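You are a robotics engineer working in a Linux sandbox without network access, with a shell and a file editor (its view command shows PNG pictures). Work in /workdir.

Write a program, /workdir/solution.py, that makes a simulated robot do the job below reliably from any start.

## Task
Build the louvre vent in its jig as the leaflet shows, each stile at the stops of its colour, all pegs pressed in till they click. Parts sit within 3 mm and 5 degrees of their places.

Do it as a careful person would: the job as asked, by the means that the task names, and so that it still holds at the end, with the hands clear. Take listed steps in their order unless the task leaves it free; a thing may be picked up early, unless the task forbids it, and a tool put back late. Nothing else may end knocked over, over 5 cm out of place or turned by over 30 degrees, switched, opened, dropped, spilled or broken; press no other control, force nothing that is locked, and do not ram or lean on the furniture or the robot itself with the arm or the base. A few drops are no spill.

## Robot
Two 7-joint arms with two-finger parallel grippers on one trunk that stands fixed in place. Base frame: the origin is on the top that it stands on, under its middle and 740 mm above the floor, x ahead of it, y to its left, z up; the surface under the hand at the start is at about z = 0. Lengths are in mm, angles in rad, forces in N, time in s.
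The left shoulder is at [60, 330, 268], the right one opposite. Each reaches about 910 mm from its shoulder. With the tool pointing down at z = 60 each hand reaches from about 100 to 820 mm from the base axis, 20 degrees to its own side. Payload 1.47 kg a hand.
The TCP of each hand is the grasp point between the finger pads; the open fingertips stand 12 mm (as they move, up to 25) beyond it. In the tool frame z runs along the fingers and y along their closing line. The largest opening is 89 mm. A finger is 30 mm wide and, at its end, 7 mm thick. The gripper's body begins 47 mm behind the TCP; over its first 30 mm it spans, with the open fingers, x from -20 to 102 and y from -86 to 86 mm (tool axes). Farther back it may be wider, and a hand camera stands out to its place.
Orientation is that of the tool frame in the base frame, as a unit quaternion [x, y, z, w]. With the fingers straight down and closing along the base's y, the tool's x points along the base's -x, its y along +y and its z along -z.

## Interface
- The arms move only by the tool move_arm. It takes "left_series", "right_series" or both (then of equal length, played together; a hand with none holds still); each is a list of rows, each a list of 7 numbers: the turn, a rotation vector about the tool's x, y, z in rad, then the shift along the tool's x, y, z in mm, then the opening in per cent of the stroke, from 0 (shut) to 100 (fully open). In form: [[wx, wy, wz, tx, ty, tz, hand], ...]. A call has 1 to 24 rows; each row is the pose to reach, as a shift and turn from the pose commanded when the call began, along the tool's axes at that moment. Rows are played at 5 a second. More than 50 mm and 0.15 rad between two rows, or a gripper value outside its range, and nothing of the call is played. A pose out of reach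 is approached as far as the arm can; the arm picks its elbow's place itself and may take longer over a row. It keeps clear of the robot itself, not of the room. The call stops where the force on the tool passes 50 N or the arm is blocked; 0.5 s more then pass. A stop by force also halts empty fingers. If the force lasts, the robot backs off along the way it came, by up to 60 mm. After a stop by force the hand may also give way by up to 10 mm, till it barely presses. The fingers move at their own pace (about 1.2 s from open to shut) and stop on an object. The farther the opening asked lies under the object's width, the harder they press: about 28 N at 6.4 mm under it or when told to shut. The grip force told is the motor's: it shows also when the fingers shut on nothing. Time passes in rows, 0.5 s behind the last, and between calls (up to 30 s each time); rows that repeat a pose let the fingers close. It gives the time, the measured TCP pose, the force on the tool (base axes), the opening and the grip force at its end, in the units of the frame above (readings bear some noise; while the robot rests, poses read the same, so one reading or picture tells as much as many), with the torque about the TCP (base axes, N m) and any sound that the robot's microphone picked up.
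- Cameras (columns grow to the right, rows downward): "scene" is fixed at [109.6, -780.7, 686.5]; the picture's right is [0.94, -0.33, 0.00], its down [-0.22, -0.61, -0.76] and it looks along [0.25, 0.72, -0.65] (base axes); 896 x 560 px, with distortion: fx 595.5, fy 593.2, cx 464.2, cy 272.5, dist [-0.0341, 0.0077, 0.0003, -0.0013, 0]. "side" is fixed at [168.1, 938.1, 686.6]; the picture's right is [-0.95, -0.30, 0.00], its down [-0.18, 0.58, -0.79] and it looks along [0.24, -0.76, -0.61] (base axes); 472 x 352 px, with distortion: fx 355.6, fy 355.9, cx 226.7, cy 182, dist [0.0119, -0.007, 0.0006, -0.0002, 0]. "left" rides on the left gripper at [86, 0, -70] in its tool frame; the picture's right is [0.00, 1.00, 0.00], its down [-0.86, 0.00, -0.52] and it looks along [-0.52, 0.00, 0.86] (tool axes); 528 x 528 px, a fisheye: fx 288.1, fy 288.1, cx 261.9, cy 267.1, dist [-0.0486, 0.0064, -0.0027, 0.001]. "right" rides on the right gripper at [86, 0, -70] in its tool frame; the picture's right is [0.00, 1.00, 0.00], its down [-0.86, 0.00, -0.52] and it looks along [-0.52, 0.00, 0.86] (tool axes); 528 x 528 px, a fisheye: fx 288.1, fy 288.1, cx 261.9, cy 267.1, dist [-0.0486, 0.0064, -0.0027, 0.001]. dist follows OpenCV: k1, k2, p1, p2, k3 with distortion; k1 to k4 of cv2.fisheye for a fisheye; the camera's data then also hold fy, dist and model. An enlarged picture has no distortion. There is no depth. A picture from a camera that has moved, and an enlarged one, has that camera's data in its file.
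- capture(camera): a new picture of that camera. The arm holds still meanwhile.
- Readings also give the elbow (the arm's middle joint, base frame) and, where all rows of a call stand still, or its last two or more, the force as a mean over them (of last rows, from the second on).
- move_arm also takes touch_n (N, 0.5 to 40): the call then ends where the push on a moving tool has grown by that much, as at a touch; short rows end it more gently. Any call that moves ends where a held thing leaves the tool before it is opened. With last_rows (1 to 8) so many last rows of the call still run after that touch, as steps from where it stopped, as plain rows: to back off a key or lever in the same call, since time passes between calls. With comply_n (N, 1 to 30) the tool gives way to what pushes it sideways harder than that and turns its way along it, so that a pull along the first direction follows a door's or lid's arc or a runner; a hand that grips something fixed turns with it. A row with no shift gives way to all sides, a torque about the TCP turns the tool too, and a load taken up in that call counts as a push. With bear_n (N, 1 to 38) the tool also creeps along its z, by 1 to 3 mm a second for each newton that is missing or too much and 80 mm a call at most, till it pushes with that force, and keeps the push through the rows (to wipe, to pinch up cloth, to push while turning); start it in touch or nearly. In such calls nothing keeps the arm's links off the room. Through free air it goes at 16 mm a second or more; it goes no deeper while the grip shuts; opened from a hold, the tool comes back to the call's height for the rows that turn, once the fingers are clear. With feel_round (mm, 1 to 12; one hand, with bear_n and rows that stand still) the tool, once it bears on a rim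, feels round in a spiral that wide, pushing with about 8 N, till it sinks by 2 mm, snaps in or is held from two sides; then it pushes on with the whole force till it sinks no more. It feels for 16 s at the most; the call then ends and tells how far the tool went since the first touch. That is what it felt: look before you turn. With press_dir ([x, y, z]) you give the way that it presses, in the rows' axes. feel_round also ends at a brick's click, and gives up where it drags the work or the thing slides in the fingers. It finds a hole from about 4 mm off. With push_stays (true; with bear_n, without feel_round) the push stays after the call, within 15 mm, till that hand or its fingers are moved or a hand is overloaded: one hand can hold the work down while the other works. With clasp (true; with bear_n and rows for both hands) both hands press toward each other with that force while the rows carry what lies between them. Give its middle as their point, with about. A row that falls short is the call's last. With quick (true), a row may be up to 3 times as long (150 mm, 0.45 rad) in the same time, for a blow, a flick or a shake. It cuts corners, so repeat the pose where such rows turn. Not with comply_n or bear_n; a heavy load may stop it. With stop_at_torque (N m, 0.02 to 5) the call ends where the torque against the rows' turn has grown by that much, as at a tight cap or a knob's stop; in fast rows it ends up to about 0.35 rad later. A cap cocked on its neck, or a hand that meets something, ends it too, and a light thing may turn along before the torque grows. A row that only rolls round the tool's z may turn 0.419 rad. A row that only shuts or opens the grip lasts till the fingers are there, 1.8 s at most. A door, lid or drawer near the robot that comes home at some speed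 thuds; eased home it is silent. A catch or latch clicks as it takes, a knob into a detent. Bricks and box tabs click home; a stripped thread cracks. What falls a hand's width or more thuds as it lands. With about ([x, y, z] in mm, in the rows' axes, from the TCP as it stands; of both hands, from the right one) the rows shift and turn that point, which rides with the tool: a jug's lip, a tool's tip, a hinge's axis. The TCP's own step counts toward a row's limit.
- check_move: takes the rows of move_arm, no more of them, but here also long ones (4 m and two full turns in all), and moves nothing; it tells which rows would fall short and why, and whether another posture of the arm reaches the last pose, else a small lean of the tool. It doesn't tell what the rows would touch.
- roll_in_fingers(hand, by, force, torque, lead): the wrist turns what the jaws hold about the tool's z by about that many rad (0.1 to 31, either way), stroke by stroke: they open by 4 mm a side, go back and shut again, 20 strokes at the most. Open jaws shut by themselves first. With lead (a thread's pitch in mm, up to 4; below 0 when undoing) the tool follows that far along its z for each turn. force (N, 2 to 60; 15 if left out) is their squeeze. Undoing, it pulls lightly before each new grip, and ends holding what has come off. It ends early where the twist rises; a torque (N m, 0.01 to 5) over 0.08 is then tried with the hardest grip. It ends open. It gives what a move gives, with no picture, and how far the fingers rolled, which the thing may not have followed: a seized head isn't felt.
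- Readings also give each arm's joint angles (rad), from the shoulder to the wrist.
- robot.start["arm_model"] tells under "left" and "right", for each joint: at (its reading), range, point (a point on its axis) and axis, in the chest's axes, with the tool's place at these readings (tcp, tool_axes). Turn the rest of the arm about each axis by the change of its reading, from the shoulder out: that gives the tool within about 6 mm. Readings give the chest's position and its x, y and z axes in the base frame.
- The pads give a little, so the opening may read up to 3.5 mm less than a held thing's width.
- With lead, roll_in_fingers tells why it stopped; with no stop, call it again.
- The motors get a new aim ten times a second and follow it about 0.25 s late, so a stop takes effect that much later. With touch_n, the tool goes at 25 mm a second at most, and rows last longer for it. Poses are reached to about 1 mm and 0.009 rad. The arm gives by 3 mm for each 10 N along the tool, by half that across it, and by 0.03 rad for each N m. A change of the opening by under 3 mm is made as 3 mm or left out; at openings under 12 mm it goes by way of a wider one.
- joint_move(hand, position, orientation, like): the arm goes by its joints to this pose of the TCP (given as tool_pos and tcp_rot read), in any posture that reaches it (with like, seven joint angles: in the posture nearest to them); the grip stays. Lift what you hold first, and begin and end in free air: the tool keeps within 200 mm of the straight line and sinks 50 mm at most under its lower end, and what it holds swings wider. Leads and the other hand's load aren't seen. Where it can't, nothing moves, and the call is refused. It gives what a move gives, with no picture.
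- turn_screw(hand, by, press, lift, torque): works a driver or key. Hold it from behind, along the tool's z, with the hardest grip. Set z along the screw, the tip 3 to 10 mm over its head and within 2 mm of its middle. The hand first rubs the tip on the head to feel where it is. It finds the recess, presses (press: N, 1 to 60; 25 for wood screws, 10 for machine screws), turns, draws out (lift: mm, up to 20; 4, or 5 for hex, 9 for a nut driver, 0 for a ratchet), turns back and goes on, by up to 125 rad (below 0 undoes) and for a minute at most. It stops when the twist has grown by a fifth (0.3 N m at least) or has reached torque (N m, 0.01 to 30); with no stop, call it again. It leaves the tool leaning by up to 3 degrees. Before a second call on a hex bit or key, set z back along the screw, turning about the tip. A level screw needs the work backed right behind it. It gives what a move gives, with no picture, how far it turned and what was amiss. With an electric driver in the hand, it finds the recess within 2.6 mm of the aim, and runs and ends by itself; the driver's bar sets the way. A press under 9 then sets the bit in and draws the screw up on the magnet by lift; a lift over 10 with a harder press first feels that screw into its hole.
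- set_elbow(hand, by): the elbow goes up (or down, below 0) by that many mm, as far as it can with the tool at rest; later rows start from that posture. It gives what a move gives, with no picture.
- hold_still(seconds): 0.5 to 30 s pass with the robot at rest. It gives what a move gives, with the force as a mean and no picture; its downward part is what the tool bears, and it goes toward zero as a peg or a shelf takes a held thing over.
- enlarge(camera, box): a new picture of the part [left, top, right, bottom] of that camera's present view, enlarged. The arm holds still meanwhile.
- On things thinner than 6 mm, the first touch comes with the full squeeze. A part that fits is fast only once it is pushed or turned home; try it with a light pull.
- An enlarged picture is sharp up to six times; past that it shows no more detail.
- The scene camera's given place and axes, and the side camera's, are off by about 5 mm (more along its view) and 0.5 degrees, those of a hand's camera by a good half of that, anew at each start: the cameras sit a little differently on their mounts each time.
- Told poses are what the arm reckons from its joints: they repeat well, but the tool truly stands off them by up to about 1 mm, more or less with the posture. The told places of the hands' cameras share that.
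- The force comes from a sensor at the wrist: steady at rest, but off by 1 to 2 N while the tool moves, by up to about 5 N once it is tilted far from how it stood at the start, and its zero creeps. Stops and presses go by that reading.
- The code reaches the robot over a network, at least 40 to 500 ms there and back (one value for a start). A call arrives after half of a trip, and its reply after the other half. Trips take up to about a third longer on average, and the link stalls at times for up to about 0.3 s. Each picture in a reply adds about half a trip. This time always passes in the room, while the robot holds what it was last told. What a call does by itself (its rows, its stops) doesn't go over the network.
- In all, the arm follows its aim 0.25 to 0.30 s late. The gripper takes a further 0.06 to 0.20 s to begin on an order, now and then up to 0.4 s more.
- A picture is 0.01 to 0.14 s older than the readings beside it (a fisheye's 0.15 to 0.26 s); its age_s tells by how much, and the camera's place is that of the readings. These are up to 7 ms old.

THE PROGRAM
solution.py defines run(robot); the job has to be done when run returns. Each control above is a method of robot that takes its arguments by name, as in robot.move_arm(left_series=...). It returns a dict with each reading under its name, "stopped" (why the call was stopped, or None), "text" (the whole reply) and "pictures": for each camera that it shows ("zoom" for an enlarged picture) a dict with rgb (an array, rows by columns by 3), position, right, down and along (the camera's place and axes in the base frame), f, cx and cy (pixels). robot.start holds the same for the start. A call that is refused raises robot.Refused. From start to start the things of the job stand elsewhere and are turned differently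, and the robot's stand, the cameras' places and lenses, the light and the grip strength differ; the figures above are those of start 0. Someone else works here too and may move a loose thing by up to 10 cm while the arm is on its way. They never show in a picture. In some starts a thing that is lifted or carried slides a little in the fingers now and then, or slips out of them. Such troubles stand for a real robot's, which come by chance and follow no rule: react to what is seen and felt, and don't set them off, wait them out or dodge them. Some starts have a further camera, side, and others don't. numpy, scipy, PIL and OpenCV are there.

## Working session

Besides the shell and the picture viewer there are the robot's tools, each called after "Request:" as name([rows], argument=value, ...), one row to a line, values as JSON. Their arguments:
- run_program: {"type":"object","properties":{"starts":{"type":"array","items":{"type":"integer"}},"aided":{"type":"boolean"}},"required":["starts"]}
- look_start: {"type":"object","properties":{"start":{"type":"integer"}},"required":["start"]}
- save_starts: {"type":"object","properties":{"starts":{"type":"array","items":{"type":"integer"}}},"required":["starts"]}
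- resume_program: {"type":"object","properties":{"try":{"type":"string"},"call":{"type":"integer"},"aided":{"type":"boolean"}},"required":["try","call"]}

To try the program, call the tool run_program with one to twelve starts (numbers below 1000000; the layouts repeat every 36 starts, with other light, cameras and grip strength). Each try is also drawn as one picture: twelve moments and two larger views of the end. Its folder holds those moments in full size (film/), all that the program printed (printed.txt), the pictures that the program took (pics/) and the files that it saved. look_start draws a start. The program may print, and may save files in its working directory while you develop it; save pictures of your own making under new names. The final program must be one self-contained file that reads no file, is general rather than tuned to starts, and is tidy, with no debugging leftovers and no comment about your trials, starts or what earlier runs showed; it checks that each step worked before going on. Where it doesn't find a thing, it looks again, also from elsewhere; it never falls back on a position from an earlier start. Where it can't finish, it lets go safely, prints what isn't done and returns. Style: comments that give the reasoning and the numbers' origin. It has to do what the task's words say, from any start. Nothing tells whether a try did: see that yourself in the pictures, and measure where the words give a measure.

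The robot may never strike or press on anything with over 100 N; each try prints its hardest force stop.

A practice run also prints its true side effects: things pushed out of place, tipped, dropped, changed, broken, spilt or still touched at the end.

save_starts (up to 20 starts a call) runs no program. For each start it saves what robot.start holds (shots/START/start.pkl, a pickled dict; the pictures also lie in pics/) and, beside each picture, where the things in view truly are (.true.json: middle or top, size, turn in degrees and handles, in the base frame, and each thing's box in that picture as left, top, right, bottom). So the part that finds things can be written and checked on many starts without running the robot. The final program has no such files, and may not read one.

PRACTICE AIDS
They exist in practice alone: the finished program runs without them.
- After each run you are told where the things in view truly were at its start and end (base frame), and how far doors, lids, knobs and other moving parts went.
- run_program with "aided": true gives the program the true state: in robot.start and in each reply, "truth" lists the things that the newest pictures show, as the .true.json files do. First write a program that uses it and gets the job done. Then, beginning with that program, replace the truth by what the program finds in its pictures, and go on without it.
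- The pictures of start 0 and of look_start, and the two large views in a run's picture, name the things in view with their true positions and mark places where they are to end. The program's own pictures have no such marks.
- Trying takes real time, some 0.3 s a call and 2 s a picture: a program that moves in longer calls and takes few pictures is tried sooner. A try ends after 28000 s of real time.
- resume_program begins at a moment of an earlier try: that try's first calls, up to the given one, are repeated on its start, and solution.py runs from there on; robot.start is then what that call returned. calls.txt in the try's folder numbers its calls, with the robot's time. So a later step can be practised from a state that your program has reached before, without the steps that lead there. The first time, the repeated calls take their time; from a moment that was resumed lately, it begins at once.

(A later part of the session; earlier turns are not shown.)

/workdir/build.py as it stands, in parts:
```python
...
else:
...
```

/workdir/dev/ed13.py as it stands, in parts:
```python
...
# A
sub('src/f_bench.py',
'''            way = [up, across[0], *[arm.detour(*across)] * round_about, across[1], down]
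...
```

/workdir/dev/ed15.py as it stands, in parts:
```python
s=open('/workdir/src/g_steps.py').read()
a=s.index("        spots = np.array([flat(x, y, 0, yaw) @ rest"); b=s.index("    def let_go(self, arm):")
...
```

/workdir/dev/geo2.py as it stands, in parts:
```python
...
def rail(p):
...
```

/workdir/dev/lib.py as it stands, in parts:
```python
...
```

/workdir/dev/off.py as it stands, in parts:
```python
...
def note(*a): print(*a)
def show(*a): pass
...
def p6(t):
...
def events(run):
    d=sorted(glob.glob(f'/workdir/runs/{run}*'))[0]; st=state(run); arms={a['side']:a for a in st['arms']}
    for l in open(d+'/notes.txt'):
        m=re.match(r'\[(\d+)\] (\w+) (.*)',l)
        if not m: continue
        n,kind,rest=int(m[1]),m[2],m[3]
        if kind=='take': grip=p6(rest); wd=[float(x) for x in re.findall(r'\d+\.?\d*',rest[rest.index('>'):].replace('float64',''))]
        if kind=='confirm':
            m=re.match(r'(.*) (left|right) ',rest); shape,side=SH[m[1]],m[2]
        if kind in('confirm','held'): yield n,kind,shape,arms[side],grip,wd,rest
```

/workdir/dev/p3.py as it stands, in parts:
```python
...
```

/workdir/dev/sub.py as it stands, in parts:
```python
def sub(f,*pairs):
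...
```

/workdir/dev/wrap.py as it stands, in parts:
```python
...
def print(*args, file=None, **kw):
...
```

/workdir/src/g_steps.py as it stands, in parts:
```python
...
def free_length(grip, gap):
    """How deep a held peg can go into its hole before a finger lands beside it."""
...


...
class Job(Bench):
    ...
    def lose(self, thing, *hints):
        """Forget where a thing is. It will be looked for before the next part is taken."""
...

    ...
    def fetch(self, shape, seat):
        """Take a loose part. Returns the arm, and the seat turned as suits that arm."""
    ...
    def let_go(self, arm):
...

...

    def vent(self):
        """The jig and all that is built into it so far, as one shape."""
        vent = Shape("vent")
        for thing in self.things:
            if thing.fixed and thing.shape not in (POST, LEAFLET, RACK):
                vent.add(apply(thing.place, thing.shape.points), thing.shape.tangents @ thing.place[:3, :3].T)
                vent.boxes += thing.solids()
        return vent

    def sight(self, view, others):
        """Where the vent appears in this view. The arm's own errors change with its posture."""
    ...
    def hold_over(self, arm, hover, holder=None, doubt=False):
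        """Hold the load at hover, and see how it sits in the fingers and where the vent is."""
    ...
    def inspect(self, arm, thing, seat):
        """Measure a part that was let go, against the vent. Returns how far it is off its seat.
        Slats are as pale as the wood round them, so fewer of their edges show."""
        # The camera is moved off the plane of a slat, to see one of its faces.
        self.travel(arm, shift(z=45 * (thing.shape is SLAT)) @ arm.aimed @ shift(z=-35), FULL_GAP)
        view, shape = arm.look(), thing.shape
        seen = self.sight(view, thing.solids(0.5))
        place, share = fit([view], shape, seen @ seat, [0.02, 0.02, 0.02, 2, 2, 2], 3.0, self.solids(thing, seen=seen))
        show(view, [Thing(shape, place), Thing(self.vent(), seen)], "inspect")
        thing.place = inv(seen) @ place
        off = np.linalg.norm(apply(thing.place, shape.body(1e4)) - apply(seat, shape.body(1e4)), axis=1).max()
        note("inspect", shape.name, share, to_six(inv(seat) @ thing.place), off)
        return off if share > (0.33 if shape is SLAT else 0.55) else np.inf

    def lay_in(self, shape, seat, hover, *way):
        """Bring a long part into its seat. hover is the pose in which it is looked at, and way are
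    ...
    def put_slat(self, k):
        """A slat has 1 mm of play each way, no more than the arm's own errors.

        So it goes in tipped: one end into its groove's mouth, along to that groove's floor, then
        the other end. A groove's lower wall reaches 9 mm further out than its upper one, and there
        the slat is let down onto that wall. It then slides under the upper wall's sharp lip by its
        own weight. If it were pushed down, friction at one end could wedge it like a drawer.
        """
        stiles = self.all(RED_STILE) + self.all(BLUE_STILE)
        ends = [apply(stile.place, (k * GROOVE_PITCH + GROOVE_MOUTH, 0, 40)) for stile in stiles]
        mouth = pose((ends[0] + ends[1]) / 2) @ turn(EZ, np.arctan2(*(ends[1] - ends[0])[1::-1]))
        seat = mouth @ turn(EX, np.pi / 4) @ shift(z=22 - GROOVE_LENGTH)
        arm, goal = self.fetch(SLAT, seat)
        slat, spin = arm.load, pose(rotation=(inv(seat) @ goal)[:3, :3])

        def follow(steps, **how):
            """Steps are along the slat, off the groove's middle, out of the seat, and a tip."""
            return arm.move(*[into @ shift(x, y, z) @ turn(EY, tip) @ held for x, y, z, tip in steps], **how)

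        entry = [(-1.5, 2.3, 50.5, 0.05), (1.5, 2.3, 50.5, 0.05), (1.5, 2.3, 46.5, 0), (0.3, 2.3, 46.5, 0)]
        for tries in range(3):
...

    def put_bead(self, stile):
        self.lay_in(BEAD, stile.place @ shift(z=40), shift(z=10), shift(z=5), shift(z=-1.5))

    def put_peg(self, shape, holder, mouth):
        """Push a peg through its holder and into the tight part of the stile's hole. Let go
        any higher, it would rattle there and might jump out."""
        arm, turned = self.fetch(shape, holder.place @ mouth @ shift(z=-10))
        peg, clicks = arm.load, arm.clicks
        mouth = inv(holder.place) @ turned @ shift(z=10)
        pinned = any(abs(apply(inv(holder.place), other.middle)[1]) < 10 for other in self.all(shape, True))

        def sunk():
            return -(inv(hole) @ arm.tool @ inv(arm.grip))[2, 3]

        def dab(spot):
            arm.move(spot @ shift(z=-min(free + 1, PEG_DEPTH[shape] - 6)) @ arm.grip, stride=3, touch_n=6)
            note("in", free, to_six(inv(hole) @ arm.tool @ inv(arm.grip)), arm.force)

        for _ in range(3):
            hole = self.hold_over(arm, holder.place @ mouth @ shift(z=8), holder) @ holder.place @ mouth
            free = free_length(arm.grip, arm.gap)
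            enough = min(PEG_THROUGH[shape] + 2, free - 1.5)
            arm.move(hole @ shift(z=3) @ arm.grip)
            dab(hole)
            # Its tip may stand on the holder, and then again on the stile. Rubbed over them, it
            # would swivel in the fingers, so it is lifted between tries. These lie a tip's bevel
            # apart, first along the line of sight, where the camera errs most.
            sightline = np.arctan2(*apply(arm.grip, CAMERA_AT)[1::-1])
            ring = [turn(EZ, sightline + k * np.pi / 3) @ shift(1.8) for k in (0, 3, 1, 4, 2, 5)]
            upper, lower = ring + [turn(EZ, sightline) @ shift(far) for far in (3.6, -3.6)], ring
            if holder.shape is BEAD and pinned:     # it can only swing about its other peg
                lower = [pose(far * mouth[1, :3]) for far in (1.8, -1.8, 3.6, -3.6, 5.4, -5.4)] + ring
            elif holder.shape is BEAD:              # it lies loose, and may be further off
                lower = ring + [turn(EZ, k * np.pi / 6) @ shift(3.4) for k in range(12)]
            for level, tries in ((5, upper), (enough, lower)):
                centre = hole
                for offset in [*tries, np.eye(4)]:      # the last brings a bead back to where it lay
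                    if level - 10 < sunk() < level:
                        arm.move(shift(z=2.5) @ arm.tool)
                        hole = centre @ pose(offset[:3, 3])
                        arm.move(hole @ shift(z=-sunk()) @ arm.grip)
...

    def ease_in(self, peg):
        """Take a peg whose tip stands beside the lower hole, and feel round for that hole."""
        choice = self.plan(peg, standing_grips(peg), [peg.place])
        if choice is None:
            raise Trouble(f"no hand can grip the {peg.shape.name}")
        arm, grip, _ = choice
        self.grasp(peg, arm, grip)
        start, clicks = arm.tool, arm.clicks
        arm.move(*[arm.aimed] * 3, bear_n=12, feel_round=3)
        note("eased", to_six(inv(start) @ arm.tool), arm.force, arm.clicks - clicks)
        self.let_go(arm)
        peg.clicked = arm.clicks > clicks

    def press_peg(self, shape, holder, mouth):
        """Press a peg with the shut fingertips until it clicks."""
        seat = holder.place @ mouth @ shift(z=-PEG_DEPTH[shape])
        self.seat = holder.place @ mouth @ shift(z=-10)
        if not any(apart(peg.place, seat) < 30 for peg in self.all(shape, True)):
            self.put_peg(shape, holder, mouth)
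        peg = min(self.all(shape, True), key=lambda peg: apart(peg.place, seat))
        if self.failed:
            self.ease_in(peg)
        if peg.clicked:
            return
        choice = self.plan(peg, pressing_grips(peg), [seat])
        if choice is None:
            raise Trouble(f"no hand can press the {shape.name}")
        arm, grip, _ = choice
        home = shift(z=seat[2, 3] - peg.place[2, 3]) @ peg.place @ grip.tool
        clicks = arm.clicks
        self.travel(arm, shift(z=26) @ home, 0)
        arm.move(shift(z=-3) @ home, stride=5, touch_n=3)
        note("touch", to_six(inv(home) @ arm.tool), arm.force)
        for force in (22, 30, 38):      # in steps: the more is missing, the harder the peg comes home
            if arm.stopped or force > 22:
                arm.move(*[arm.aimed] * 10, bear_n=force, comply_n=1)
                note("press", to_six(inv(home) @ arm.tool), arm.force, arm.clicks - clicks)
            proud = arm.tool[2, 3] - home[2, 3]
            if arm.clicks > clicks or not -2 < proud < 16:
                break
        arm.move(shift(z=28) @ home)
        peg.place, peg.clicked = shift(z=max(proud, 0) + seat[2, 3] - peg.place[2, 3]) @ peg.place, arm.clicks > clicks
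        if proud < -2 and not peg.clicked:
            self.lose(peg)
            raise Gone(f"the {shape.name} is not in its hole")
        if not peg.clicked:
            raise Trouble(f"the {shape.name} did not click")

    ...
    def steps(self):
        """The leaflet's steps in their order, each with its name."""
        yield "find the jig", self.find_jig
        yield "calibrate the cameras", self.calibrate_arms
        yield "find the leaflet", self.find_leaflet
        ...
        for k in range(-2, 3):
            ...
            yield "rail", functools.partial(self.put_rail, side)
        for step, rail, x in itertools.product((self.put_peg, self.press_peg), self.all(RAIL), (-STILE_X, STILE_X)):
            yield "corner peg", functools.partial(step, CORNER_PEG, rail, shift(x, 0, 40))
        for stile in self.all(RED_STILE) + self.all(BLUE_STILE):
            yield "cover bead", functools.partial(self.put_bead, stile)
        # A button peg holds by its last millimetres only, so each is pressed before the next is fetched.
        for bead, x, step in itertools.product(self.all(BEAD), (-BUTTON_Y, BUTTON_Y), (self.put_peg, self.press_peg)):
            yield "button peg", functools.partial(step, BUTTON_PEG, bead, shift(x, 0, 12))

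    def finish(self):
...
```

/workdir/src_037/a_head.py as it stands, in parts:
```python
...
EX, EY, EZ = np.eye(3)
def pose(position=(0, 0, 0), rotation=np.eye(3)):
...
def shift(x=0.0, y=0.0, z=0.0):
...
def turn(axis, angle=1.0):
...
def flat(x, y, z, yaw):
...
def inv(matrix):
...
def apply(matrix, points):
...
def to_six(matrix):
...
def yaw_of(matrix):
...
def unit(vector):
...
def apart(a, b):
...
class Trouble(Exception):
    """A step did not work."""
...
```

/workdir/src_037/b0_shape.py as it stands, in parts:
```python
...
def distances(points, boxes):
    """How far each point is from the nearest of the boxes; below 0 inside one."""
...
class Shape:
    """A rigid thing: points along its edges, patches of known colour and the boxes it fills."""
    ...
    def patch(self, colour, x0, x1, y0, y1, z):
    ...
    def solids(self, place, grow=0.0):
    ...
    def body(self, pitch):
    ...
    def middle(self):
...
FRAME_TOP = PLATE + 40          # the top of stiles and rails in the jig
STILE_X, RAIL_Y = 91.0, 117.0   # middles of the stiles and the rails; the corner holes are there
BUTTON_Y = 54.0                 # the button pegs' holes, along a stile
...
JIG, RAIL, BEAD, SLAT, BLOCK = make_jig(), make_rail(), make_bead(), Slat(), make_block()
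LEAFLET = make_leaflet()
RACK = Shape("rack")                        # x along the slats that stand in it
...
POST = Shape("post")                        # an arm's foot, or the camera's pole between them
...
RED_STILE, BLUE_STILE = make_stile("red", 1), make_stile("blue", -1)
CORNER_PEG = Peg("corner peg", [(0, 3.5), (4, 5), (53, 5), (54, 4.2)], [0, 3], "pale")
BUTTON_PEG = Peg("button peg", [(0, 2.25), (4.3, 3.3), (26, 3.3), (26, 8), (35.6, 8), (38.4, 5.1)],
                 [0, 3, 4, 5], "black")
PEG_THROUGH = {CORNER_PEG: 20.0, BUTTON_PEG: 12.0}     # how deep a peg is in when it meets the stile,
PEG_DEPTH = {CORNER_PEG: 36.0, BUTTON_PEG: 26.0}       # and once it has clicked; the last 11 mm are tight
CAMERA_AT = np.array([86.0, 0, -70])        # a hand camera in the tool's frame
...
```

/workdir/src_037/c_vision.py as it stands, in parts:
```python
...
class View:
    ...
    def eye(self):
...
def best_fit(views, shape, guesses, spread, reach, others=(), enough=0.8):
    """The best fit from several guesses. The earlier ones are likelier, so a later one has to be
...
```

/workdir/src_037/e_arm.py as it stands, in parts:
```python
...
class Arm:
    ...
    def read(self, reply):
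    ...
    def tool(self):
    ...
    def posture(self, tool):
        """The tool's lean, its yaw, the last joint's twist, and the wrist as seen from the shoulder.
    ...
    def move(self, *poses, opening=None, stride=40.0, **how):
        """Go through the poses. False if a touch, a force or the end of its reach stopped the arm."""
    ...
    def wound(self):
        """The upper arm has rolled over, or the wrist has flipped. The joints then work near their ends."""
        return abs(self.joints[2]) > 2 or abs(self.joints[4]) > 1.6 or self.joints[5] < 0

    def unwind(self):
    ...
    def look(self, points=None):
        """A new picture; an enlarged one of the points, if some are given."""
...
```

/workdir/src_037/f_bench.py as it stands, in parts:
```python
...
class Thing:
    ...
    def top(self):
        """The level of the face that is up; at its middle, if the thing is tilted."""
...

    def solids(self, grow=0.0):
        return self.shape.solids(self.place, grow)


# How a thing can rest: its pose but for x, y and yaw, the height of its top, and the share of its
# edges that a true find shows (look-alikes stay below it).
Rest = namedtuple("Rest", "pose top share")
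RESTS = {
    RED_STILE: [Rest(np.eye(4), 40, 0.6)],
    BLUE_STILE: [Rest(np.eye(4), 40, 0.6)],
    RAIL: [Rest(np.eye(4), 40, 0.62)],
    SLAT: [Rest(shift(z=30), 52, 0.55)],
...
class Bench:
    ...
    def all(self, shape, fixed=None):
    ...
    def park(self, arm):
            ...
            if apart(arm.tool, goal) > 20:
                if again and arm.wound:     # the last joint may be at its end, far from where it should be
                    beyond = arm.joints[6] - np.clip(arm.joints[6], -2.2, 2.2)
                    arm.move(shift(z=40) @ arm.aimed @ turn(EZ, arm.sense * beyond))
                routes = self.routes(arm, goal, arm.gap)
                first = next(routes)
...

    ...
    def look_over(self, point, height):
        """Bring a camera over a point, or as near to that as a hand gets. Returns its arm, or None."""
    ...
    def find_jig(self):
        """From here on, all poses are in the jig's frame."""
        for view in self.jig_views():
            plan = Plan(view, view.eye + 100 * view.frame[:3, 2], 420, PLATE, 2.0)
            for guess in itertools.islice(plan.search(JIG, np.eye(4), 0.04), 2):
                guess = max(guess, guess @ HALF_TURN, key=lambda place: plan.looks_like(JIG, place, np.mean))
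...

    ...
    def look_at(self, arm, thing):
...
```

```bash
cd /workdir; sed -n '/^def fingertip/,$p' src/b0_shape.py; sed -n 1,181p src/c_vision.py
```

```text
def fingertip(gap):
    """How far the fingertips stand beyond the TCP: they swing on 55 mm links, from 12 when open."""
    return np.sqrt(55 ** 2 - (35.5 - (FULL_GAP - gap) / 2) ** 2) - 30


def hand_boxes(gap):
    """The hand in the tool's frame: fingers (the first four boxes), links, camera, plug, body, wrist."""
    tip, half = fingertip(gap), gap / 2
    boxes = [box(-15, 15, a * half, a * (half + 7), tip - 38, tip) for a in (-1, 1)]
    boxes += [box(-10, 10, a * half, a * (half + 14), tip - 50, tip - 11) for a in (-1, 1)]
    boxes += [box(-20, 20, a * half, a * (half + 26), -47, tip - 38) for a in (-1, 1)]
    reach = max(half + 42, 58)
    boxes += [box(-22, 22, -reach, reach, -77, -46), box(38, 104, -23, 23, -122, -45), box(-68, -39, -26, 26, -150, -78)]
    # Body and wrist are round: each is two boxes that cross.
    return boxes + [box(-x, x, -y, y, z0, z1) for x, y, z0, z1 in (
        (42, 30, -160, -68), (29, 57, -160, -68), (52, 32, -300, -160), (32, 52, -300, -160))]


def finger_corners(gap):
    return np.vstack([lattice(one, 1e4) for one in hand_boxes(gap)[:2]])

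# ---------------------------------------------------------------------------------------------
# Measuring: a shape's edges are drawn into a picture and pulled onto the edges seen there
# ---------------------------------------------------------------------------------------------

class View:
    """A picture from a hand camera, with the camera's pose put right by its calibration."""

    def __init__(self, picture, world, mount, blockers, tint):
        self.rgb = np.asarray(picture["rgb"], np.float32)
        # Edges are sought in a log-like scale, so that they count alike in light and in shade.
        self.log = np.log(self.rgb + 25)
        axes = np.array([picture["right"], picture["down"], picture["along"]], float).T
        left, _, right = np.linalg.svd(axes)
        self.told = pose(picture["position"], left @ right)
        self.frame = world @ self.told @ mount
        self.focal = np.array([picture["f"], picture.get("fy") or picture["f"]], float)
        self.centre = np.array([picture["cx"], picture["cy"]], float)
        self.fisheye = picture["dist"] if picture.get("model") == "fisheye" else None
        self.blockers, self.tint = list(blockers), tint

    @property
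    def eye(self):
        return self.frame[:3, 3]

    def bend(self, angle):
        return angle * np.polyval([*self.fisheye[::-1], 1], angle ** 2)

    def project(self, local):
        """Pixels of points given in the camera's own frame."""
        if self.fisheye is None:
            plane = local[..., :2] / np.maximum(local[..., 2:], 1e-3)
        else:
            off = np.maximum(np.hypot(local[..., 0], local[..., 1]), 1e-9)
            angle = np.minimum(np.arctan2(off, local[..., 2]), 1.5)
            plane = local[..., :2] * (self.bend(angle) / off)[..., None]
        return plane * self.focal + self.centre

    def pixels(self, points):
        return self.project(apply(inv(self.frame), points))

    def inside(self, pixels, margin=3):
        height, width = self.rgb.shape[:2]
        within = ((pixels >= margin) & (pixels < (width - margin, height - margin))).all(-1)
        if self.fisheye is not None:
            within &= np.linalg.norm((pixels - self.centre) / self.focal, axis=-1) < FISHEYE_RIM
        return within

    def sees(self, points):
        """Which points lie in the picture and are not behind the robot's own hand."""
        return self.inside(self.pixels(points)) & ~hidden(points, self.eye, self.blockers)

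    def brightness(self, points):
        return self.sample(self.rgb, self.pixels(points)).mean(-1)

    def sample(self, image, pixels):
        grid = pixels.reshape(len(pixels), -1, 2).astype(np.float32)
        values = cv2.remap(image, grid, None, cv2.INTER_LINEAR, borderMode=cv2.BORDER_REPLICATE)
        return values.reshape(*pixels.shape[:-1], -1)


def hidden(points, eye, boxes):
    """Which points have one of the boxes (pose, half sizes) between them and the eye."""
    behind = np.zeros(points.shape[:-1], bool)
    for box, half in boxes:
        start, end = apply(inv(box), points), apply(inv(box), eye)
        way = end - start
        way[np.abs(way) < 1e-9] = 1e-9
        low, high = (-half - start) / way, (half - start) / way
        enter, leave = np.minimum(low, high).max(-1), np.maximum(low, high).min(-1)
        behind |= (enter < leave) & (leave > 0) & (enter < 1)
    return behind


def edge_candidates(view, pixels, tangents, reach):
    """For each pixel, the three strongest edges across its tangent: offsets and strengths."""
    normals = tangents[:, ::-1] * (1, -1)
    across = np.arange(-np.ceil(reach) - 3, np.ceil(reach) + 3.1, 0.5)
    grid = (pixels[:, None, None] + across[None, :, None, None] * normals[:, None, None]
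            + np.arange(-2, 2.1)[None, None, :, None] * tangents[:, None, None])
    profile = view.sample(view.log, grid).mean(2)
    slope = np.linalg.norm(ndimage.gaussian_filter1d(profile, 1.6, axis=1, order=1), axis=2) * 2
    before, here, after = slope[:, 4:-6], slope[:, 5:-5], slope[:, 6:-4]
    peaks = np.where((here >= before) & (here > after), here, 0)
    offsets = across[5:-5] + 0.25 * (before - after) / np.minimum(before - 2 * here + after, -1e-9)
    best = np.argsort(-peaks, axis=1)[:, :3]
    peaks = np.take_along_axis(peaks, best, 1)
    offsets = np.where(peaks > 0, np.take_along_axis(offsets, best, 1), 0)
    # Wood grain and noise stay under 0.02 a pixel; true edges mostly reach 0.06 and more.
    return normals, offsets, peaks ** 2 / (peaks ** 2 + 0.04 ** 2)


def drawn_edges(view, shape, place, others):
    """The shape's edge points that the view shows: the points, their pixels and tangents."""
    points, tangents = shape.edges(apply(inv(place), view.eye))
    world = apply(place, points)
    pixels = view.pixels(world)
    along = view.pixels(apply(place, points + 0.1 * tangents)) - pixels
    scale = view.focal[0] / np.linalg.norm(world - view.eye, axis=1)
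    keep = (view.sees(world) & ~hidden(world, view.eye, others)
            & (np.linalg.norm(along, axis=1) > 0.03 * scale))
    return points[keep], pixels[keep], unit(along[keep]), scale[keep], np.abs(tangents[keep] @ shape.axis) > 0.9


def edge_marks(view, pixels, tangents, width):
    """How well an edge shows within about width pixels of each pixel, 0 to 1."""
    if not len(pixels):
        return np.zeros(0)
    _, offsets, strengths = edge_candidates(view, pixels, tangents, 2.5 * width.max())
    return (strengths * np.exp(-0.5 * (offsets / width[:, None]) ** 2)).max(1)


def share_of(marks, lengthwise):
    """A bar that has slid along itself still has its long edges, so its cross edges count as much."""
    groups = [group for group in (marks[lengthwise], marks[~lengthwise]) if len(group) > 5]
    return np.mean([group.mean() for group in groups]) if groups else 0.0


def overshoot(view, shape, place, others):
    """1 where a face that should be plain is cut by a step: the thing ends short of its drawing."""
    pairs = apply(place, shape.plain)
    shown = (view.sees(pairs) & ~hidden(pairs, view.eye, [*others, *shape.solids(place, -0.25)])).all(1)
    if not shown.any():
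        return 0.0
    ends = view.sample(view.log, view.pixels(pairs[shown])).mean(-1)
    return np.clip((np.abs(ends[:, 0] - ends[:, 1]).max() - 0.2) / 0.2, 0, 1)


def fit(views, shape, guess, spread, reach=3.0, others=()):
    """Pose of a shape, and the share of its visible edges that were found (0 to 1).

    spread is how far the pose may be off the guess (three turns and three shifts in the shape's
    axes), reach how far from the drawn edges to look (mm). The pull narrows round by round, so
    that a strong edge nearby draws the shape in at first, but does not bias the result.
    """
    spread = np.maximum(np.asarray(spread, float), 1e-6)
    steps = np.array([1e-4] * 3 + [1e-2] * 3)
    six = np.zeros(6)
    for narrow in (1.0, 0.5, 0.2, 0.0):
        found, lengthwise = [], []
        for view in views:
            points, pixels, tangents, scale, along = drawn_edges(view, shape, guess @ from_six(six), others)
            if len(points):
                lengthwise.append(along)
                width = np.maximum(0.6 * reach * narrow * scale, 0.9)
                normals, offsets, strengths = edge_candidates(view, pixels, tangents, 2.5 * width.max())
                levels = (pixels * normals).sum(1)[:, None] + offsets
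                found.append((view, points, normals, levels, strengths, width[:, None]))
        if sum(len(entry[1]) for entry in found) < 12:
            return guess, 0.0
        for _ in range(5):
            matrix, vector, marks = np.diag(spread ** -2.0), -six / spread ** 2, []
            places = [guess @ from_six(six + step) for step in (0 * six, *np.diag(steps))]
            for view, points, normals, levels, strengths, width in found:
                back = inv(view.frame)
                drawn = np.array([(view.project(apply(back @ place, points)) * normals).sum(1)
                                  for place in places])
                slopes = (drawn[1:] - drawn[0]).T / steps
                misses = levels - drawn[0][:, None]
                pulls = strengths * np.exp(-0.5 * (misses / width) ** 2)
                miss = np.take_along_axis(misses, pulls.argmax(1)[:, None], 1)[:, 0]
                weight = pulls.max(1) / width[:, 0] ** 2
                matrix += slopes.T @ (slopes * weight[:, None])
                vector += slopes.T @ (miss * weight)
                marks.append(pulls.max(1))
            six = six + np.linalg.solve(matrix, vector)
    place, share = guess @ from_six(six), share_of(np.concatenate(marks), np.concatenate(lengthwise))
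    return place, share * (1 - 0.4 * np.mean([overshoot(view, shape, place, others) for view in views]))


def best_fit(views, shape, guesses, spread, reach, others=(), enough=0.8):
    """The best fit from several guesses. The earlier ones are likelier, so a later one has to be
    clearly better, and is not even tried once a fit is good enough."""
    best = None
    for guess in guesses:
        result = fit(views, shape, guess, spread, reach, others)
        if best is None or result[1] > best[1] + 0.03:
            best = result
        if best[1] > enough:
            break
    return best
```

```bash
cd /workdir; cat > dev/p5.py <<'E'
from off import *
import pickle,re
rows=[]
for d in sorted(glob.glob('/workdir/runs/03[5-9]_start*')):
    f=glob.glob(d+'/state23_*.pkl')
    if not f: continue
    st=pickle.load(open(f[0],'rb'))
    out=[]
    for n,t in st['things']:
        if t['fixed'] and ('stile' in n or 'bead' in n or 'rail' in n):
            P=t['place']; top=apply(P,(0,0,12 if 'bead' in n else 40))
            nom=np.array([np.copysign(91,top[0]),0,64 if 'bead' in n else 52]) if 'rail' not in n else np.array([0,np.copysign(117,top[1]),52])
            out.append(f"{n[:4]} {(top-nom).round(1)} {np.degrees(np.arccos(P[2,2])):.1f}")
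    L=open(d+'/notes.txt').read().splitlines(); step=''; ds=[]
    for i,l in enumerate(L):
        if '=====' in l: step=l; first=True
        if '] in ' in l and 'button' in step and first: ds.append(round(-p6(l[l.index('<'):])[2,3],1)); first=False
    print(d[-2:],' | '.join(out).replace('[ ','[').replace('  ',' '),*ds)
E
cd dev; python3 p5.py
```

```text
37 red [0.3 -0.3 -0.2] 0.2 | rail [-0.3 0.3 -0.8] 0.1 | rail [0.7 0.3 -1.3] 0.4 | cove [2.1 -0.4 -0.4] 0.0 | cove [0.6 0.4 -0.1] 0.1 | blue [0.2 0.3 -0.1] 0.1 12.1 11.3 12.1 16.0
40 red [0.3 -0.5 -0.1] 0.2 | blue [0.4 -0.1 0.1] 0.3 | rail [0.8 -1. -0.6] 0.6 | rail [0.8 -0.1 -0.2] 0.1 | cove [0.6 -0.9 0.1] 0.3 | cove [1.2 0.4 0.8] 0.1 12.5 16.9 16.0 16.3
38 blue [-0.1 -0.3 -0.1] 0.1 | rail [0.5 -1. -0.8] 0.6 | rail [0.5 0. -0.6] 0.2 | cove [0.5 0.5 0.2] 0.1 | cove [0.6 -0.4 0.1] 0.2 | red [-0.2 -0.3 -0.1] 0.2 16.7 16.9 16.1 11.5
42 red [0.4 -0.2 -0.1] 0.3 | blue [0.1 -0.3 -0.3] 0.1 | rail [0.4 -0.2 -1.2] 0.6 | rail [0.4 0.2 -0.8] 0.3 | cove [0.8 -0.2 0.2] 0.2 | cove [0.4 0.1 -0.3] 0.1 12.7 17.0 16.2 16.6
45 red [0.2 -0.3 -0.1] 0.4 | rail [0.8 -0.7 -1.2] 0.3 | rail [1.2 -0.2 -1.3] 0.7 | cove [0.2 -0.5 0.2] 0.1 | cove [1.5 0.1 0.3] 0.2 | blue [0.7 0.2 -0.3] 0.3 15.9 16.3 11.9 16.0
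46 red [0.1 -0.4 -0.1] 0.4 | blue [0.3 0.3 -0. ] 0.5 | rail [-0.1 0.6 -1. ] 0.5 | rail [0.9 -0.6 -0. ] 0.3 | cove [1. -0.3 0.1] 0.2 | cove [1.6 0.2 0.6] 0.1 17.0 16.8 11.8 15.2
47 red [-0.2 -0.4 -0.1] 0.2 | blue [0.2 -0.1 0.2] 0.3 | rail [0.1 -0.9 -0.7] 0.4 | rail [0.9 0.1 -0.8] 0.4 | cove [0.4 -0.1 -0.3] 0.1 | cove [0.5 -0.9 0.3] 0.5 16.3 16.7 17.4 16.4
50 red [0.3 -0.2 -0.1] 0.2 | cove [1.1 -0.7 -0.4] 0.3 | cove [0.1 0.3 -0.6] 0.3 | rail [0.6 1.1 -0.4] 0.2 | blue [0.1 0.5 -0. ] 0.3 | rail [0.3 -0. -0.7] 0.4 11.8 -2.2 16.1 16.3
51 red [0.3 0.1 -0.1] 0.2 | blue [0.4 0.2 -0.1] 0.3 | rail [0.6 0.3 -1.1] 0.4 | rail [0.9 0.5 -0. ] 0.3 | cove [0.7 -0.5 1. ] 0.6 | cove [0.1 0.8 0.5] 0.7 17.6 12.9 18.4 15.7
53 red [0.3 -0.4 0.1] 0.3 | rail [1.  0.1 -0.5] 0.2 | cove [1.2 0. 0.2] 0.3 | cove [-0.6 0.5 0.6] 0.3 | rail [0.8 0.1 -0.2] 0.5 | blue [0.3 0.7 -0.2] 0.3 1.4 1.0 15.6 16.4
54 red [0.2 -0.2 -0.1] 0.4 | blue [0.2 -0.2 -0. ] 0.1 | rail [0.1 -0.8 -0.9] 0.6 | rail [0.3 -0.2 -0.5] 0.6 | cove [0.4 -0.5 0.1] 0.3 | cove [0.6 -0.2 0.2] 0.4 17.3 18.3 16.8 15.8
55 red [0.2 -0.1 -0.5] 0.6 | blue [0.4 -0.2 0.1] 0.3 | rail [0.1 -0.7 -0.4] 0.6 | rail [0.9 -0.1 -0.1] 0.2 | cove [1.3 -0.3 1.2] 0.0 | cove [0.7 -1.8 1.3] 0.2 12.7 12.1 3.3 14.0
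73 red [0.4 -0. -0. ] 0.4 | blue [0.2 -0.1 -0.1] 0.5 | rail [0.6 -0.9 -0.8] 0.4 | rail [0.6 0.4 -0.8] 0.3 | cove [1.3 -0.7 0. ] 0.4 | cove [1.1 0. 0.7] 0.2 17.3 14.2 15.7 16.2 15.0
```

```bash
cd /workdir/dev; python3 p3.py | cut -c1-700; sed -n '/^class Shape/,/def line/p' ../src/b0_shape.py; grep -n -A6 "def hole" ../src/b0_shape.py; sed -n '/^def make_rail/,/^def make_slat/p;/^def make_bead/,/return/p' ../src/b0_shape.py | head -50
```

```text
0 [(13.0, ''), (12.8, ''), (12.8, ''), (12.5, ''), (12.4, ''), (12.4, ''), (12.3, ''), (12.0, ''), (11.9, ''), (11.8, ''), (11.8, ''), (11.7, ''), (11.7, ''), (11.7, ''), (11.7, ''), (11.6, ''), (11.6, ''), (11.6, ''), (11.5, ''), (11.5, ''), (11.5, ''), (11.5, ''), (11.5, ''), (11.4, ''), (11.3, ''), (11.3, ''), (11.3, ''), (11.2, ''), (11.2, ''), (11.2, ''), (11.0, ''), (11.0, ''), (11.0, ''), (11.0, ''), (10.9, ''), (10.9, ''), (10.8, ''), (10.8, ''), (10.7, ''), (10.6, '')]
1 [(17.9, 'NO'), (14.5, 'NO'), (14.3, 'NO'), (13.0, ''), (12.2, ''), (12.2, ''), (11.2, ''), (11.1, ''), (11.0, ''), (11.0, ''), (10.5, ''), (10.5, ''), (10.4, ''), (10.1, ''), (10.1, ''), (10.1, ''), (9.9, ''), (9.9, ''), (9.8, ''), (9.8, ''), (9.7, ''), (9.7, ''), (9.7, ''), (9.6, ''), (9.5, ''), (9.5, ''), (9.5, ''), (9.5, ''), (9.5, ''), (9.3, ''), (9.2, ''), (9.2, ''), (9.2, ''), (9.1, ''), (9.0, ''), (9.0, ''), (9.0, ''), (8.9, ''), (8.9, ''), (8.9, '')]
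class Shape:
    """A rigid thing: points along its edges, patches of known colour and the boxes it fills."""

    axis = EX       # its long direction

    def __init__(self, name, symmetric=False):
        self.name = name
        self.symmetric = symmetric      # the same after half a turn about its z
        self.points, self.tangents = np.zeros((0, 3)), np.zeros((0, 3))
        self.patches, self.boxes = [], []
        self.plain = np.zeros((0, 2, 3))    # pairs of points on one face, with no edge between them

    def add(self, points, tangents):
        self.points = np.vstack([self.points, points])
        self.tangents = np.vstack([self.tangents, np.broadcast_to(tangents, points.shape)])

    def line(self, start, end, pitch=3.0):
58:    def hole(self, x, y, z, radius):
59-        self.ring(x, y, z, radius)
60-        self.patch("dark", x - 1, x + 1, y - 1, y + 1, z)
61-
62-    def cuboid(self, x0, x1, y0, y1, z0, z1):
63-        self.rectangle(x0, x1, y0, y1, z0)
64-        self.rectangle(x0, x1, y0, y1, z1)
def make_rail():
    rail = Shape("rail", symmetric=True)
    rail.cuboid(-107, 107, -15, 15, 20, 40)
    rail.cuboid(-74.6, 74.6, -15, 15, 0, 20)
    # The two halves are of one piece: no edge runs between them.
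    real = (rail.points[:, 2] != 20) | (np.abs(rail.points[:, 0]) > 74.5)
    rail.points, rail.tangents = rail.points[real], rail.tangents[real]
    rail.flanks("brown", 68, 15, 6, 26)
    rail.patch("brown", -68, 68, -8, 8, 0)
    for a in (-1, 1):
        rail.hole(STILE_X * a, 0, 40, 5.15)
        rail.patch("brown", 5 * a, 78 * a, -8, 8, 40)
    return rail


def make_bead():
def make_bead():
    bead = Shape("cover bead", symmetric=True)
    bead = Shape("cover bead", symmetric=True)
    bead.cuboid(-100, 100, -16, 16, 0, 12)
    bead.cuboid(-100, 100, -16, 16, 0, 12)
    bead.patch("brown", -40, 40, -9, 9, 12)
    bead.patch("brown", -40, 40, -9, 9, 12)
    for a in (-1, 1):
    for a in (-1, 1):
        bead.hole(BUTTON_Y * a, 0, 12, 3.8)
        bead.hole(BUTTON_Y * a, 0, 12, 3.8)
        bead.patch("brown", 66 * a, 94 * a, -9, 9, 12)
        bead.patch("brown", 66 * a, 94 * a, -9, 9, 12)
    return bead
    return bead


class Slat(Shape):
    """x along it, y through it, z across its width, from its middle. Its edges are rounded."""

    HALF, ROUNDING = np.array([82.0, 4, 22]), 1.0

    def __init__(self):
        super().__init__("slat", symmetric=True)
        self.cuboid(-82, 82, -4, 4, -22, 22)
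        for x in (-82, 82):     # seen edge-on, only its ends tell where it is along and across
            self.line((x, -2.5, 22), (x, 2.5, 22), 0.25)
        for x in (-52, 0, 52):
            self.patch("pale", x - 24, x + 24, 0, 0, 22)
        self.flanks("pale", 74, 4, -15, 9)
        for x, (y, z) in itertools.product((-80, 65), ((0, 22), (-4, 12), (4, 12))):
            self.plain_strip(x, x + 15, y, z)

    def edges(self, eye):
```

```bash
cd /workdir; cat dev/sub.py; cat > /tmp/ed1.py <<'E'
import sys; sys.path.insert(0,'/workdir/dev')
from sub import sub
import re
# 1: roll back
sub('e_arm.py', '''        """The upper arm has rolled over, or the wrist has flipped. The joints then work near their ends."""
        return abs(self.joints[2]) > 2 or abs(self.joints[4]) > 1.6 or self.joints[5] < 0
''', '''        """The upper arm has rolled over, the wrist has flipped, or the last joint is a turn off its
        reckoned twist. The joints then work near their ends."""
        return (abs(self.joints[2]) > 2 or abs(self.joints[4]) > 1.6 or self.joints[5] < 0
                or abs(self.joints[6] - self.sense * self.posture(self.tool)[2]) > 2.2)

    def roll_back(self):
        """Turn the last joint off its end. There, the tool's pose does not tell which of its ends that is."""
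        beyond = self.joints[6] - np.clip(self.joints[6], -2, 2)
        if beyond:
            path = [self.aimed @ turn(EZ, self.sense * beyond * part) for part in np.linspace(0.125, 1, 8)]
            self.read(self.robot.move_arm(**self.rows(path)))
            self.aim, self.trust = self.told, 0
''')
sub('f_bench.py', '''                if again and arm.wound:     # the last joint may be at its end, far from where it should be
                    beyond = arm.joints[6] - np.clip(arm.joints[6], -2.2, 2.2)
                    arm.move(shift(z=40) @ arm.aimed @ turn(EZ, arm.sense * beyond))
''', '''                if again and arm.wound:
                    arm.move(shift(z=40) @ arm.aimed)
                    arm.roll_back()
''', '''        """From here on, all poses are in the jig's frame."""
''', '''        """From here on, all poses are in the jig's frame."""
        for arm in self.both:
            arm.roll_back()
''')
sub('b0_shape.py', "        self.patches, self.boxes = [], []\n", "        self.patches, self.boxes, self.holes = [], [], []\n",
 "        self.ring(x, y, z, radius)\n        self.patch(\"dark\"", "        self.holes.append((x, y, z))\n        self.ring(x, y, z, radius)\n        self.patch(\"dark\"")
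s=open('/workdir/src/g_steps.py').read()
a=s.index('    def put_bead(self, stile):'); b=s.index('    def ease_in(self, peg):')
s=s[:a]+'''    def put_bead(self, stile):
        self.lay_in(BEAD, stile.place @ shift(z=40), shift(z=10), shift(z=5), shift(z=-1.5))

    def bead_on(self, stile):
        """A bead can move until both its pegs are in, and pegs that snap home shake it. So it is
        measured from above before each of them, and laid again if it has strayed before the first."""
        self.seat = seat = flat(*stile.place[:2, 3], FRAME_TOP, yaw_of(stile.place))
        for bead in [bead for bead in self.all(BEAD, True) if apart(bead.place, seat) < 40]:
            arm = self.look_over(seat[:3, 3], 260)
            if arm is None:
                return bead
            view = arm.look(apply(seat, BEAD.body(1e4) * 1.3))
            seen = self.sight(view, bead.solids(4))
            swings = [shift(x) @ turn(EZ, angle) @ shift(-x) for angle in (0.04, -0.04, 0.08, -0.08) for x in (-BUTTON_Y, BUTTON_Y)]
            place, share = best_fit([view], BEAD, [seen @ seat @ swing for swing in [np.eye(4), *swings]],
                                    [0, 0, 0.02, 2, 2, 0], 2.0, self.solids(bead, seen=seen), enough=0.65)
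            note("bead", share, to_six(inv(seen @ seat) @ place), to_six(inv(seat) @ bead.place))
            show(view, [Thing(BEAD, place), Thing(self.vent(), seen)], "bead")
            if share > 0.5:
                bead.place = inv(seen) @ place
            if (share > 0.5 and bead.off(seat) < 4) or any(bead.holds(peg) for peg in self.all(BUTTON_PEG)):
                return bead
            self.lose(bead)
        self.put_bead(stile)
        return min(self.all(BEAD, True), key=lambda bead: apart(bead.place, seat))

    def put_peg(self, shape, stile, mouth):
        """Push a peg through its holder and into the tight part of the stile's hole, which lies
        straight under mouth. Let go any higher, it would rattle there and might jump out."""
        holder = self.bead_on(stile) if shape is BUTTON_PEG else min(self.all(RAIL), key=lambda rail: apart(rail.place, mouth))
        arm, turned = self.fetch(shape, mouth @ shift(z=-10))
        peg, clicks = arm.load, arm.clicks
        upper = min((pose(hole, turned[:3, :3]) for hole in apply(holder.place, holder.shape.holes)),
                    key=lambda hole: apart(hole, mouth))
        below = (mouth - upper)[:3, 3] * (1, 1, 0)      # from the holder's hole to the stile's

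        def sunk():
            return -(inv(hole) @ arm.tool @ inv(arm.grip))[2, 3]

        def dab(spot, height, stride):
            """Rubbed over the wood, the tip would swivel in the fingers. So it only comes straight down."""
            arm.move(pose((*spot[:2, 3], height), spot[:3, :3]) @ arm.grip)
            arm.move(spot @ shift(z=-min(free + 1, PEG_DEPTH[shape] - 6)) @ arm.grip, stride=stride, touch_n=6)
            note("in", free, to_six(inv(hole) @ arm.tool @ inv(arm.grip)), arm.force, (spot - hole)[:3, 3])

        def feel_for(level, limit, offsets):
            """Try round about while the tip stands at this level. Returns the hole as it was felt:
            the camera errs along its line of sight, and the wood's true height tells how far."""
            error, felt = np.inf, hole
            for offset in offsets:
                if level - 5 < sunk() < limit:
                    error = min(error, sunk() - level)
                    felt = pose(offset + error * ray / -ray[2]) @ hole
                    arm.move(shift(z=2.5) @ arm.tool)
                    dab(felt, hole[2, 3] - sunk(), 1.5)
            return felt

        for _ in range(3):
            hole = self.hold_over(arm, upper @ shift(z=8), holder) @ upper
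            ray, free = hole[:3, 3] - apply(arm.tool, CAMERA_AT), free_length(arm.grip, arm.gap)
            enough = min(PEG_THROUGH[shape] + 2, free - 1.5)
            # The tip's bevel finds a hole from 1.3 to 1.7 mm off. So the first try lies between the
            # two holes, and the others lie about that far apart.
            ring = [np.zeros(3)] + [apply(turn(EZ, k * np.pi / 3), 1.8 * unit(ray * (1, 1, 0))) for k in (0, 3, 1, 4, 2, 5)]
            swing = [far * holder.place[:3, 1] for far in (0, 1.8, -1.8, 3.6, -3.6)]
            pinned = shape is BUTTON_PEG and any(holder.holds(other) for other in self.all(shape, True))
            dab(pose(unit(below) * min(0.7, np.linalg.norm(below) / 2)) @ hole, hole[2, 3] + 3, 3)
            hole = feel_for(0, 5, ring)
            # The last try brings the holder back to where it lay.
            feel_for(PEG_THROUGH[shape], enough, [below + offset for offset in (swing if pinned else ring)] + ring[:1])
            if sunk() >= enough:
                break
            arm.move(shift(z=8 + sunk()) @ arm.tool, stride=8)
        else:
            raise Trouble(f"the {shape.name} does not go into its hole")
        depth = sunk()
        arm.move(arm.tool)      # takes the push off
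        self.let_go(arm)
        peg.place = turned @ shift(z=10 - depth)
        peg.fixed, peg.clicked = True, arm.clicks > clicks
        show(self.look_at(arm, peg), [peg], "freed")

'''+s[b:]
a=s.index('    def press_peg(self, shape, holder, mouth):'); b=s.index('        if peg.clicked:\n            return\n')
s=s[:a]+'''    def press_peg(self, shape, stile, mouth):
        """Press a peg with the shut fingertips until it clicks."""
        seat, self.seat = mouth @ shift(z=-PEG_DEPTH[shape]), mouth @ shift(z=-10)
        peg = next((peg for peg in self.all(shape, True) if apart(peg.place, seat) < 30), None)
        if peg and self.failed.total() % 3 == 2 and peg.place[2, 3] - seat[2, 3] > 12:
            peg.fixed = False       # easing has not brought it into the tight part: it is put anew
        if not (peg and peg.fixed):
            self.put_peg(shape, stile, mouth)
            peg = min(self.all(shape, True), key=lambda peg: apart(peg.place, seat))
        elif self.failed:
            self.ease_in(peg)
'''+s[b:]
open('/workdir/src/g_steps.py','w').write(s)
sub('g_steps.py', '''        for force in (22, 30, 38):      # in steps: the more is missing, the harder the peg comes home
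            if arm.stopped or force > 22:
                arm.move(*[arm.aimed] * 10, bear_n=force, comply_n=1)
                note("press", to_six(inv(home) @ arm.tool), arm.force, arm.clicks - clicks)
            proud = arm.tool[2, 3] - home[2, 3]
            if arm.clicks > clicks or not -2 < proud < 16:
                break
''', '''        proud = arm.tool[2, 3] - home[2, 3]
        for force in (22, 30, 38):      # in steps: the more is missing, the harder the peg comes home
            # A peg that stands beside the stile's hole is 14 mm proud or more. A push would only throw it out.
            if arm.clicks == clicks and -2 < proud < 13.6 + self.failed.total() / 3:
                arm.move(*[arm.aimed] * 10, bear_n=force, comply_n=1)
                note("press", to_six(inv(home) @ arm.tool), arm.force, arm.clicks - clicks)
                proud = arm.tool[2, 3] - home[2, 3]
''', '''        for step, rail, x in itertools.product((self.put_peg, self.press_peg), self.all(RAIL), (-STILE_X, STILE_X)):
            yield "corner peg", functools.partial(step, CORNER_PEG, rail, shift(x, 0, 40))
        for stile in self.all(RED_STILE) + self.all(BLUE_STILE):
''', '''        stiles = self.all(RED_STILE) + self.all(BLUE_STILE)
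        for step, x, stile in itertools.product((self.put_peg, self.press_peg), (RAIL_Y, -RAIL_Y), stiles):
            yield "corner peg", functools.partial(step, CORNER_PEG, stile, pose(apply(stile.place, (x, 0, 40))))
        for stile in stiles:
''', '''        for bead, x, step in itertools.product(self.all(BEAD), (-BUTTON_Y, BUTTON_Y), (self.put_peg, self.press_peg)):
            yield "button peg", functools.partial(step, BUTTON_PEG, bead, shift(x, 0, 12))
''', '''        for stile, x, step in itertools.product(stiles, (-BUTTON_Y, BUTTON_Y), (self.put_peg, self.press_peg)):
            yield "button peg", functools.partial(step, BUTTON_PEG, stile, pose(apply(stile.place, (x, 0, 52))))
''', '''        off = np.linalg.norm(apply(thing.place, shape.body(1e4)) - apply(seat, shape.body(1e4)), axis=1).max()
        note("inspect", shape.name, share, to_six(inv(seat) @ thing.place), off)
        return off if share > (0.33 if shape is SLAT else 0.55) else np.inf
''', '''        note("inspect", shape.name, share, to_six(inv(seat) @ thing.place), thing.off(seat))
        return thing.off(seat) if share > (0.33 if shape is SLAT else 0.55) else np.inf
''', '''    def vent(self):
        """The jig and all that is built into it so far, as one shape."""
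        vent = Shape("vent")
        for thing in self.things:
            if thing.fixed and thing.shape not in (POST, LEAFLET, RACK):
''', '''    def vent(self):
        """The jig and all that is built into it so far, as one shape.  """
        vent = Shape("vent")
        for thing in self.things:
            if thing.fixed and thing.shape not in (POST, LEAFLET, RACK):
'''.replace('shape.  """','shape."""'))
sub('f_bench.py', '''    def solids(self, grow=0.0):
        return self.shape.solids(self.place, grow)
''', '''    def solids(self, grow=0.0):
        return self.shape.solids(self.place, grow)

    def off(self, seat):
        """How far its furthest corner is from where it should be."""
        corners = self.shape.body(1e4)
        return np.linalg.norm(apply(self.place, corners) - apply(seat, corners), axis=1).max()

    def holds(self, peg):
        return peg.standing and distances(peg.middle[None], self.solids())[0] < 12
''')
E
python3 /tmp/ed1.py; sed -n '/def ring/,/def cuboid/p' src/b0_shape.py; grep -n "def body" -A8 src/b0_shape.py
```

```text
def sub(f,*pairs):
    f=f if f[0]=='/' else '/workdir/'+f
    s=open(f).read()
    for a,b in zip(pairs[::2],pairs[1::2]):
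        assert s.count(a)==1,(f,a,s.count(a)); s=s.replace(a,b)
    open(f,'w').write(s)
    def ring(self, x, y, z, radius, count=20):
        angles = np.arange(count) * 2 * np.pi / count
        out = np.c_[np.cos(angles), np.sin(angles), 0 * angles]
        self.add((x, y, z) + radius * out, np.cross(EZ, out))

    def hole(self, x, y, z, radius):
        self.ring(x, y, z, radius)
        self.patch("dark", x - 1, x + 1, y - 1, y + 1, z)

    def cuboid(self, x0, x1, y0, y1, z0, z1):
86:    def body(self, pitch):
87-        return np.vstack([lattice(one, pitch) for one in self.boxes])
88-
89-    def lowest(self, place):
90-        return apply(place, self.body(1e4))[:, 2].min()
91-
92-    @functools.cached_property
93-    def skin(self):
94-        """Points all over its surface, to measure distances from."""Traceback (most recent call last):
  File "/tmp/ed1.py", line 5, in <module>
    sub('e_arm.py', '''        """The upper arm has rolled over, or the wrist has flipped. The joints then work near their ends."""
    ~~~^^^^^^^^^^^^^^^^^^^^^^^^^^^^^^^^^^^^^^^^^^^^^^^^^^^^^^^^^^^^^^^^^^^^^^^^^^^^^^^^^^^^^^^^^^^^^^^^^^^^^^^^^^^^^^^^^^^^^^^^^^^^
            return abs(self.joints[2]) > 2 or abs(self.joints[4]) > 1.6 or self.joints[5] < 0
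            ^^^^^^^^^^^^^^^^^^^^^^^^^^^^^^^^^^^^^^^^^^^^^^^^^^^^^^^^^^^^^^^^^^^^^^^^^^^^^^^^^
    ...<11 lines>...
                self.aim, self.trust = self.told, 0
                ^^^^^^^^^^^^^^^^^^^^^^^^^^^^^^^^^^^
    ''')
    ^^^^
  File "/workdir/dev/sub.py", line 3, in sub
    s=open(f).read()
      ~~~~^^^
FileNotFoundError: [Errno 2] No such file or directory: '/workdir/e_arm.py'
```

```bash
cd /workdir; sed -i "s/^sub('\([a-h]\)/sub('src\/\1/" /tmp/ed1.py; python3 /tmp/ed1.py && python3 build.py && python3 -c "import ast;ast.parse(open('solution.py').read())" && diff -r src src_037 | grep -c '^[<>]'; awk '/===== 10 /{f=1} /===== 11 /{f=0} f' runs/037_start47/notes.txt | grep -v "fallen\|cand\|close" | cut -c1-140 | head -70
```

```text
165
[294] ===== 10 slat 5 463s
[296] take <[  0. 180.   0.] [32.   0.  26.8]> (np.float64(8.0), np.float64(16.5), np.float64(0.6666666666666666), 0)
[303] confirm slat right 0.83 <[ 0.5 -0.  -0.3] [ 0.5 -0.6 -0.4]>
[303]       true-est take [-0.8 -2.2  1.1]
[305] confirm slat right 0.79 <[-0.1 -0.   0.2] [-0.1  0.1  0.7]>
[305]       true-est take [-0.6 -2.3  0.4]
[315] depth 0.07 True [ 0.3 -0.2  1.9]
[319] held 0.60 <[-0.1  0.  -0.2] [-0.1  0.2 -1.3]>
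[319] sight 0.80 <[-0.3  0.1  0.2] [ 0.4 -0.7  0.7]>
[319]       true-est held [ 1.6 -1.7  1.1]
[321] in <[ 0.  -0.4  0.3] [ 1.2  2.6 46.5]> [ 0.7 -0.1  0.6] True
[330] touch <[-0.2 -0.1 -0. ] [ -0.1  -0.2 -26.7]> [-0.6 -0.4  1.5]
[331] push <[-0.2  0.2 -0.2] [  0.2   0.2 -26.6]> [ 0.  -0.7  0.9]
[332] !! slat 5: the slat is not fully in its grooves
[350] take <[-180.    0.    0.] [-12.    0.   26.8]> (np.float64(8.0), np.float64(16.5), np.float64(0.0), 0)
[354] confirm slat right 0.56 <[-1.   0.  -0.1] [0.2 0.8 1.3]>
[354]       true-est take [-1.3 -1.1  0.8]
[356] confirm slat right 0.78 <[ 0.5 -0.1  0.1] [-0.1 -0.2 -0.2]>
[356]       true-est take [-1.3 -1.2  1.1]
[361] depth 8.47 True [1.4 0.3 3. ]
[365] held 0.47 <[ 0.3  0.  -0.7] [ 0.1 -0.4  0.2]>
[365] sight 0.79 <[-0.2  0.1  0.1] [ 0.5 -0.6  0.4]>
[365]       true-est held [-0.7 -7.9  7.7]
[367] in <[-0.2 -0.  -0.1] [ 0.4  2.5 46.3]> [0.5 0.4 0.2] True
[376] touch <[ 0.   0.2 -0.3] [0.2 1.  5.1]> [ 0.1 -0.2  0.6]
[377] !! slat 5: the slat is not fully in its grooves
[390] take <[-90.  -0.   0.] [ 33. -21.  -0.]> (np.float64(44.0), np.float64(56.0), np.float64(1.1), 0)
[393] confirm slat right 0.76 <[-4.1 -0.1 -0.4] [-0.2 -0.5 -0.5]>
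[393]       true-est take [-1.6 -1.5  1.9]
[395] confirm slat right 0.51 <[-1.2  0.3 -0.3] [-0.2 -0.1 -0.4]>
[395]       true-est take [-1.2 -1.2  1.8]
[401] held 0.32 <[ 0.1  0.1 -0.5] [-0.5  0.8 -0.7]>
[401]       true-est held [  5.3 -13.7 -12.8]
[401] !! slat 5: the slat is not in the fingers as it was
[411] take <[-90.  -0.   0.] [  0. -21.  -0.]> (np.float64(44.0), np.float64(56.0), np.float64(0.0), 0)
[414] confirm slat right 0.96 <[0.  0.2 0.5] [0.4 1.4 0.4]>
[414]       true-est take [-1.  -0.1  2.3]
[416] confirm slat right 0.83 <[-0.1  0.  -0.1] [-0.7 -0.5 -0.4]>
[416]       true-est take [-0.3  0.3  1.7]
[422] held 0.80 <[ 0.   0.2 -0.1] [ 0.2 -0.4 -0.1]>
[422] sight 0.64 <[-0.4 -0.1  0. ] [ 0.  -0.2 -0.9]>
[422]       true-est held [-0.4  0.9  0.7]
[424] in <[ 0.1  0.1 -0. ] [ 0.7  2.4 46.9]> [-0.1  0.2 -0.5] True
[435] touch <[ 0.2 -0.2 -0.2] [ 0.2  0.4 -0.8]> [ 0.2 -0.7  0.7]
[439] sight 0.76 <[-0.3 -0.3 -0.1] [ 2.7 -0.8 -0.2]>
[439]       true-est inspect [-1.9  1.1 -1.2]
[439] inspect slat 0.81 <[ 0.5  0.3 -0.1] [-0.3  0.6  2.6]> 3.20
```

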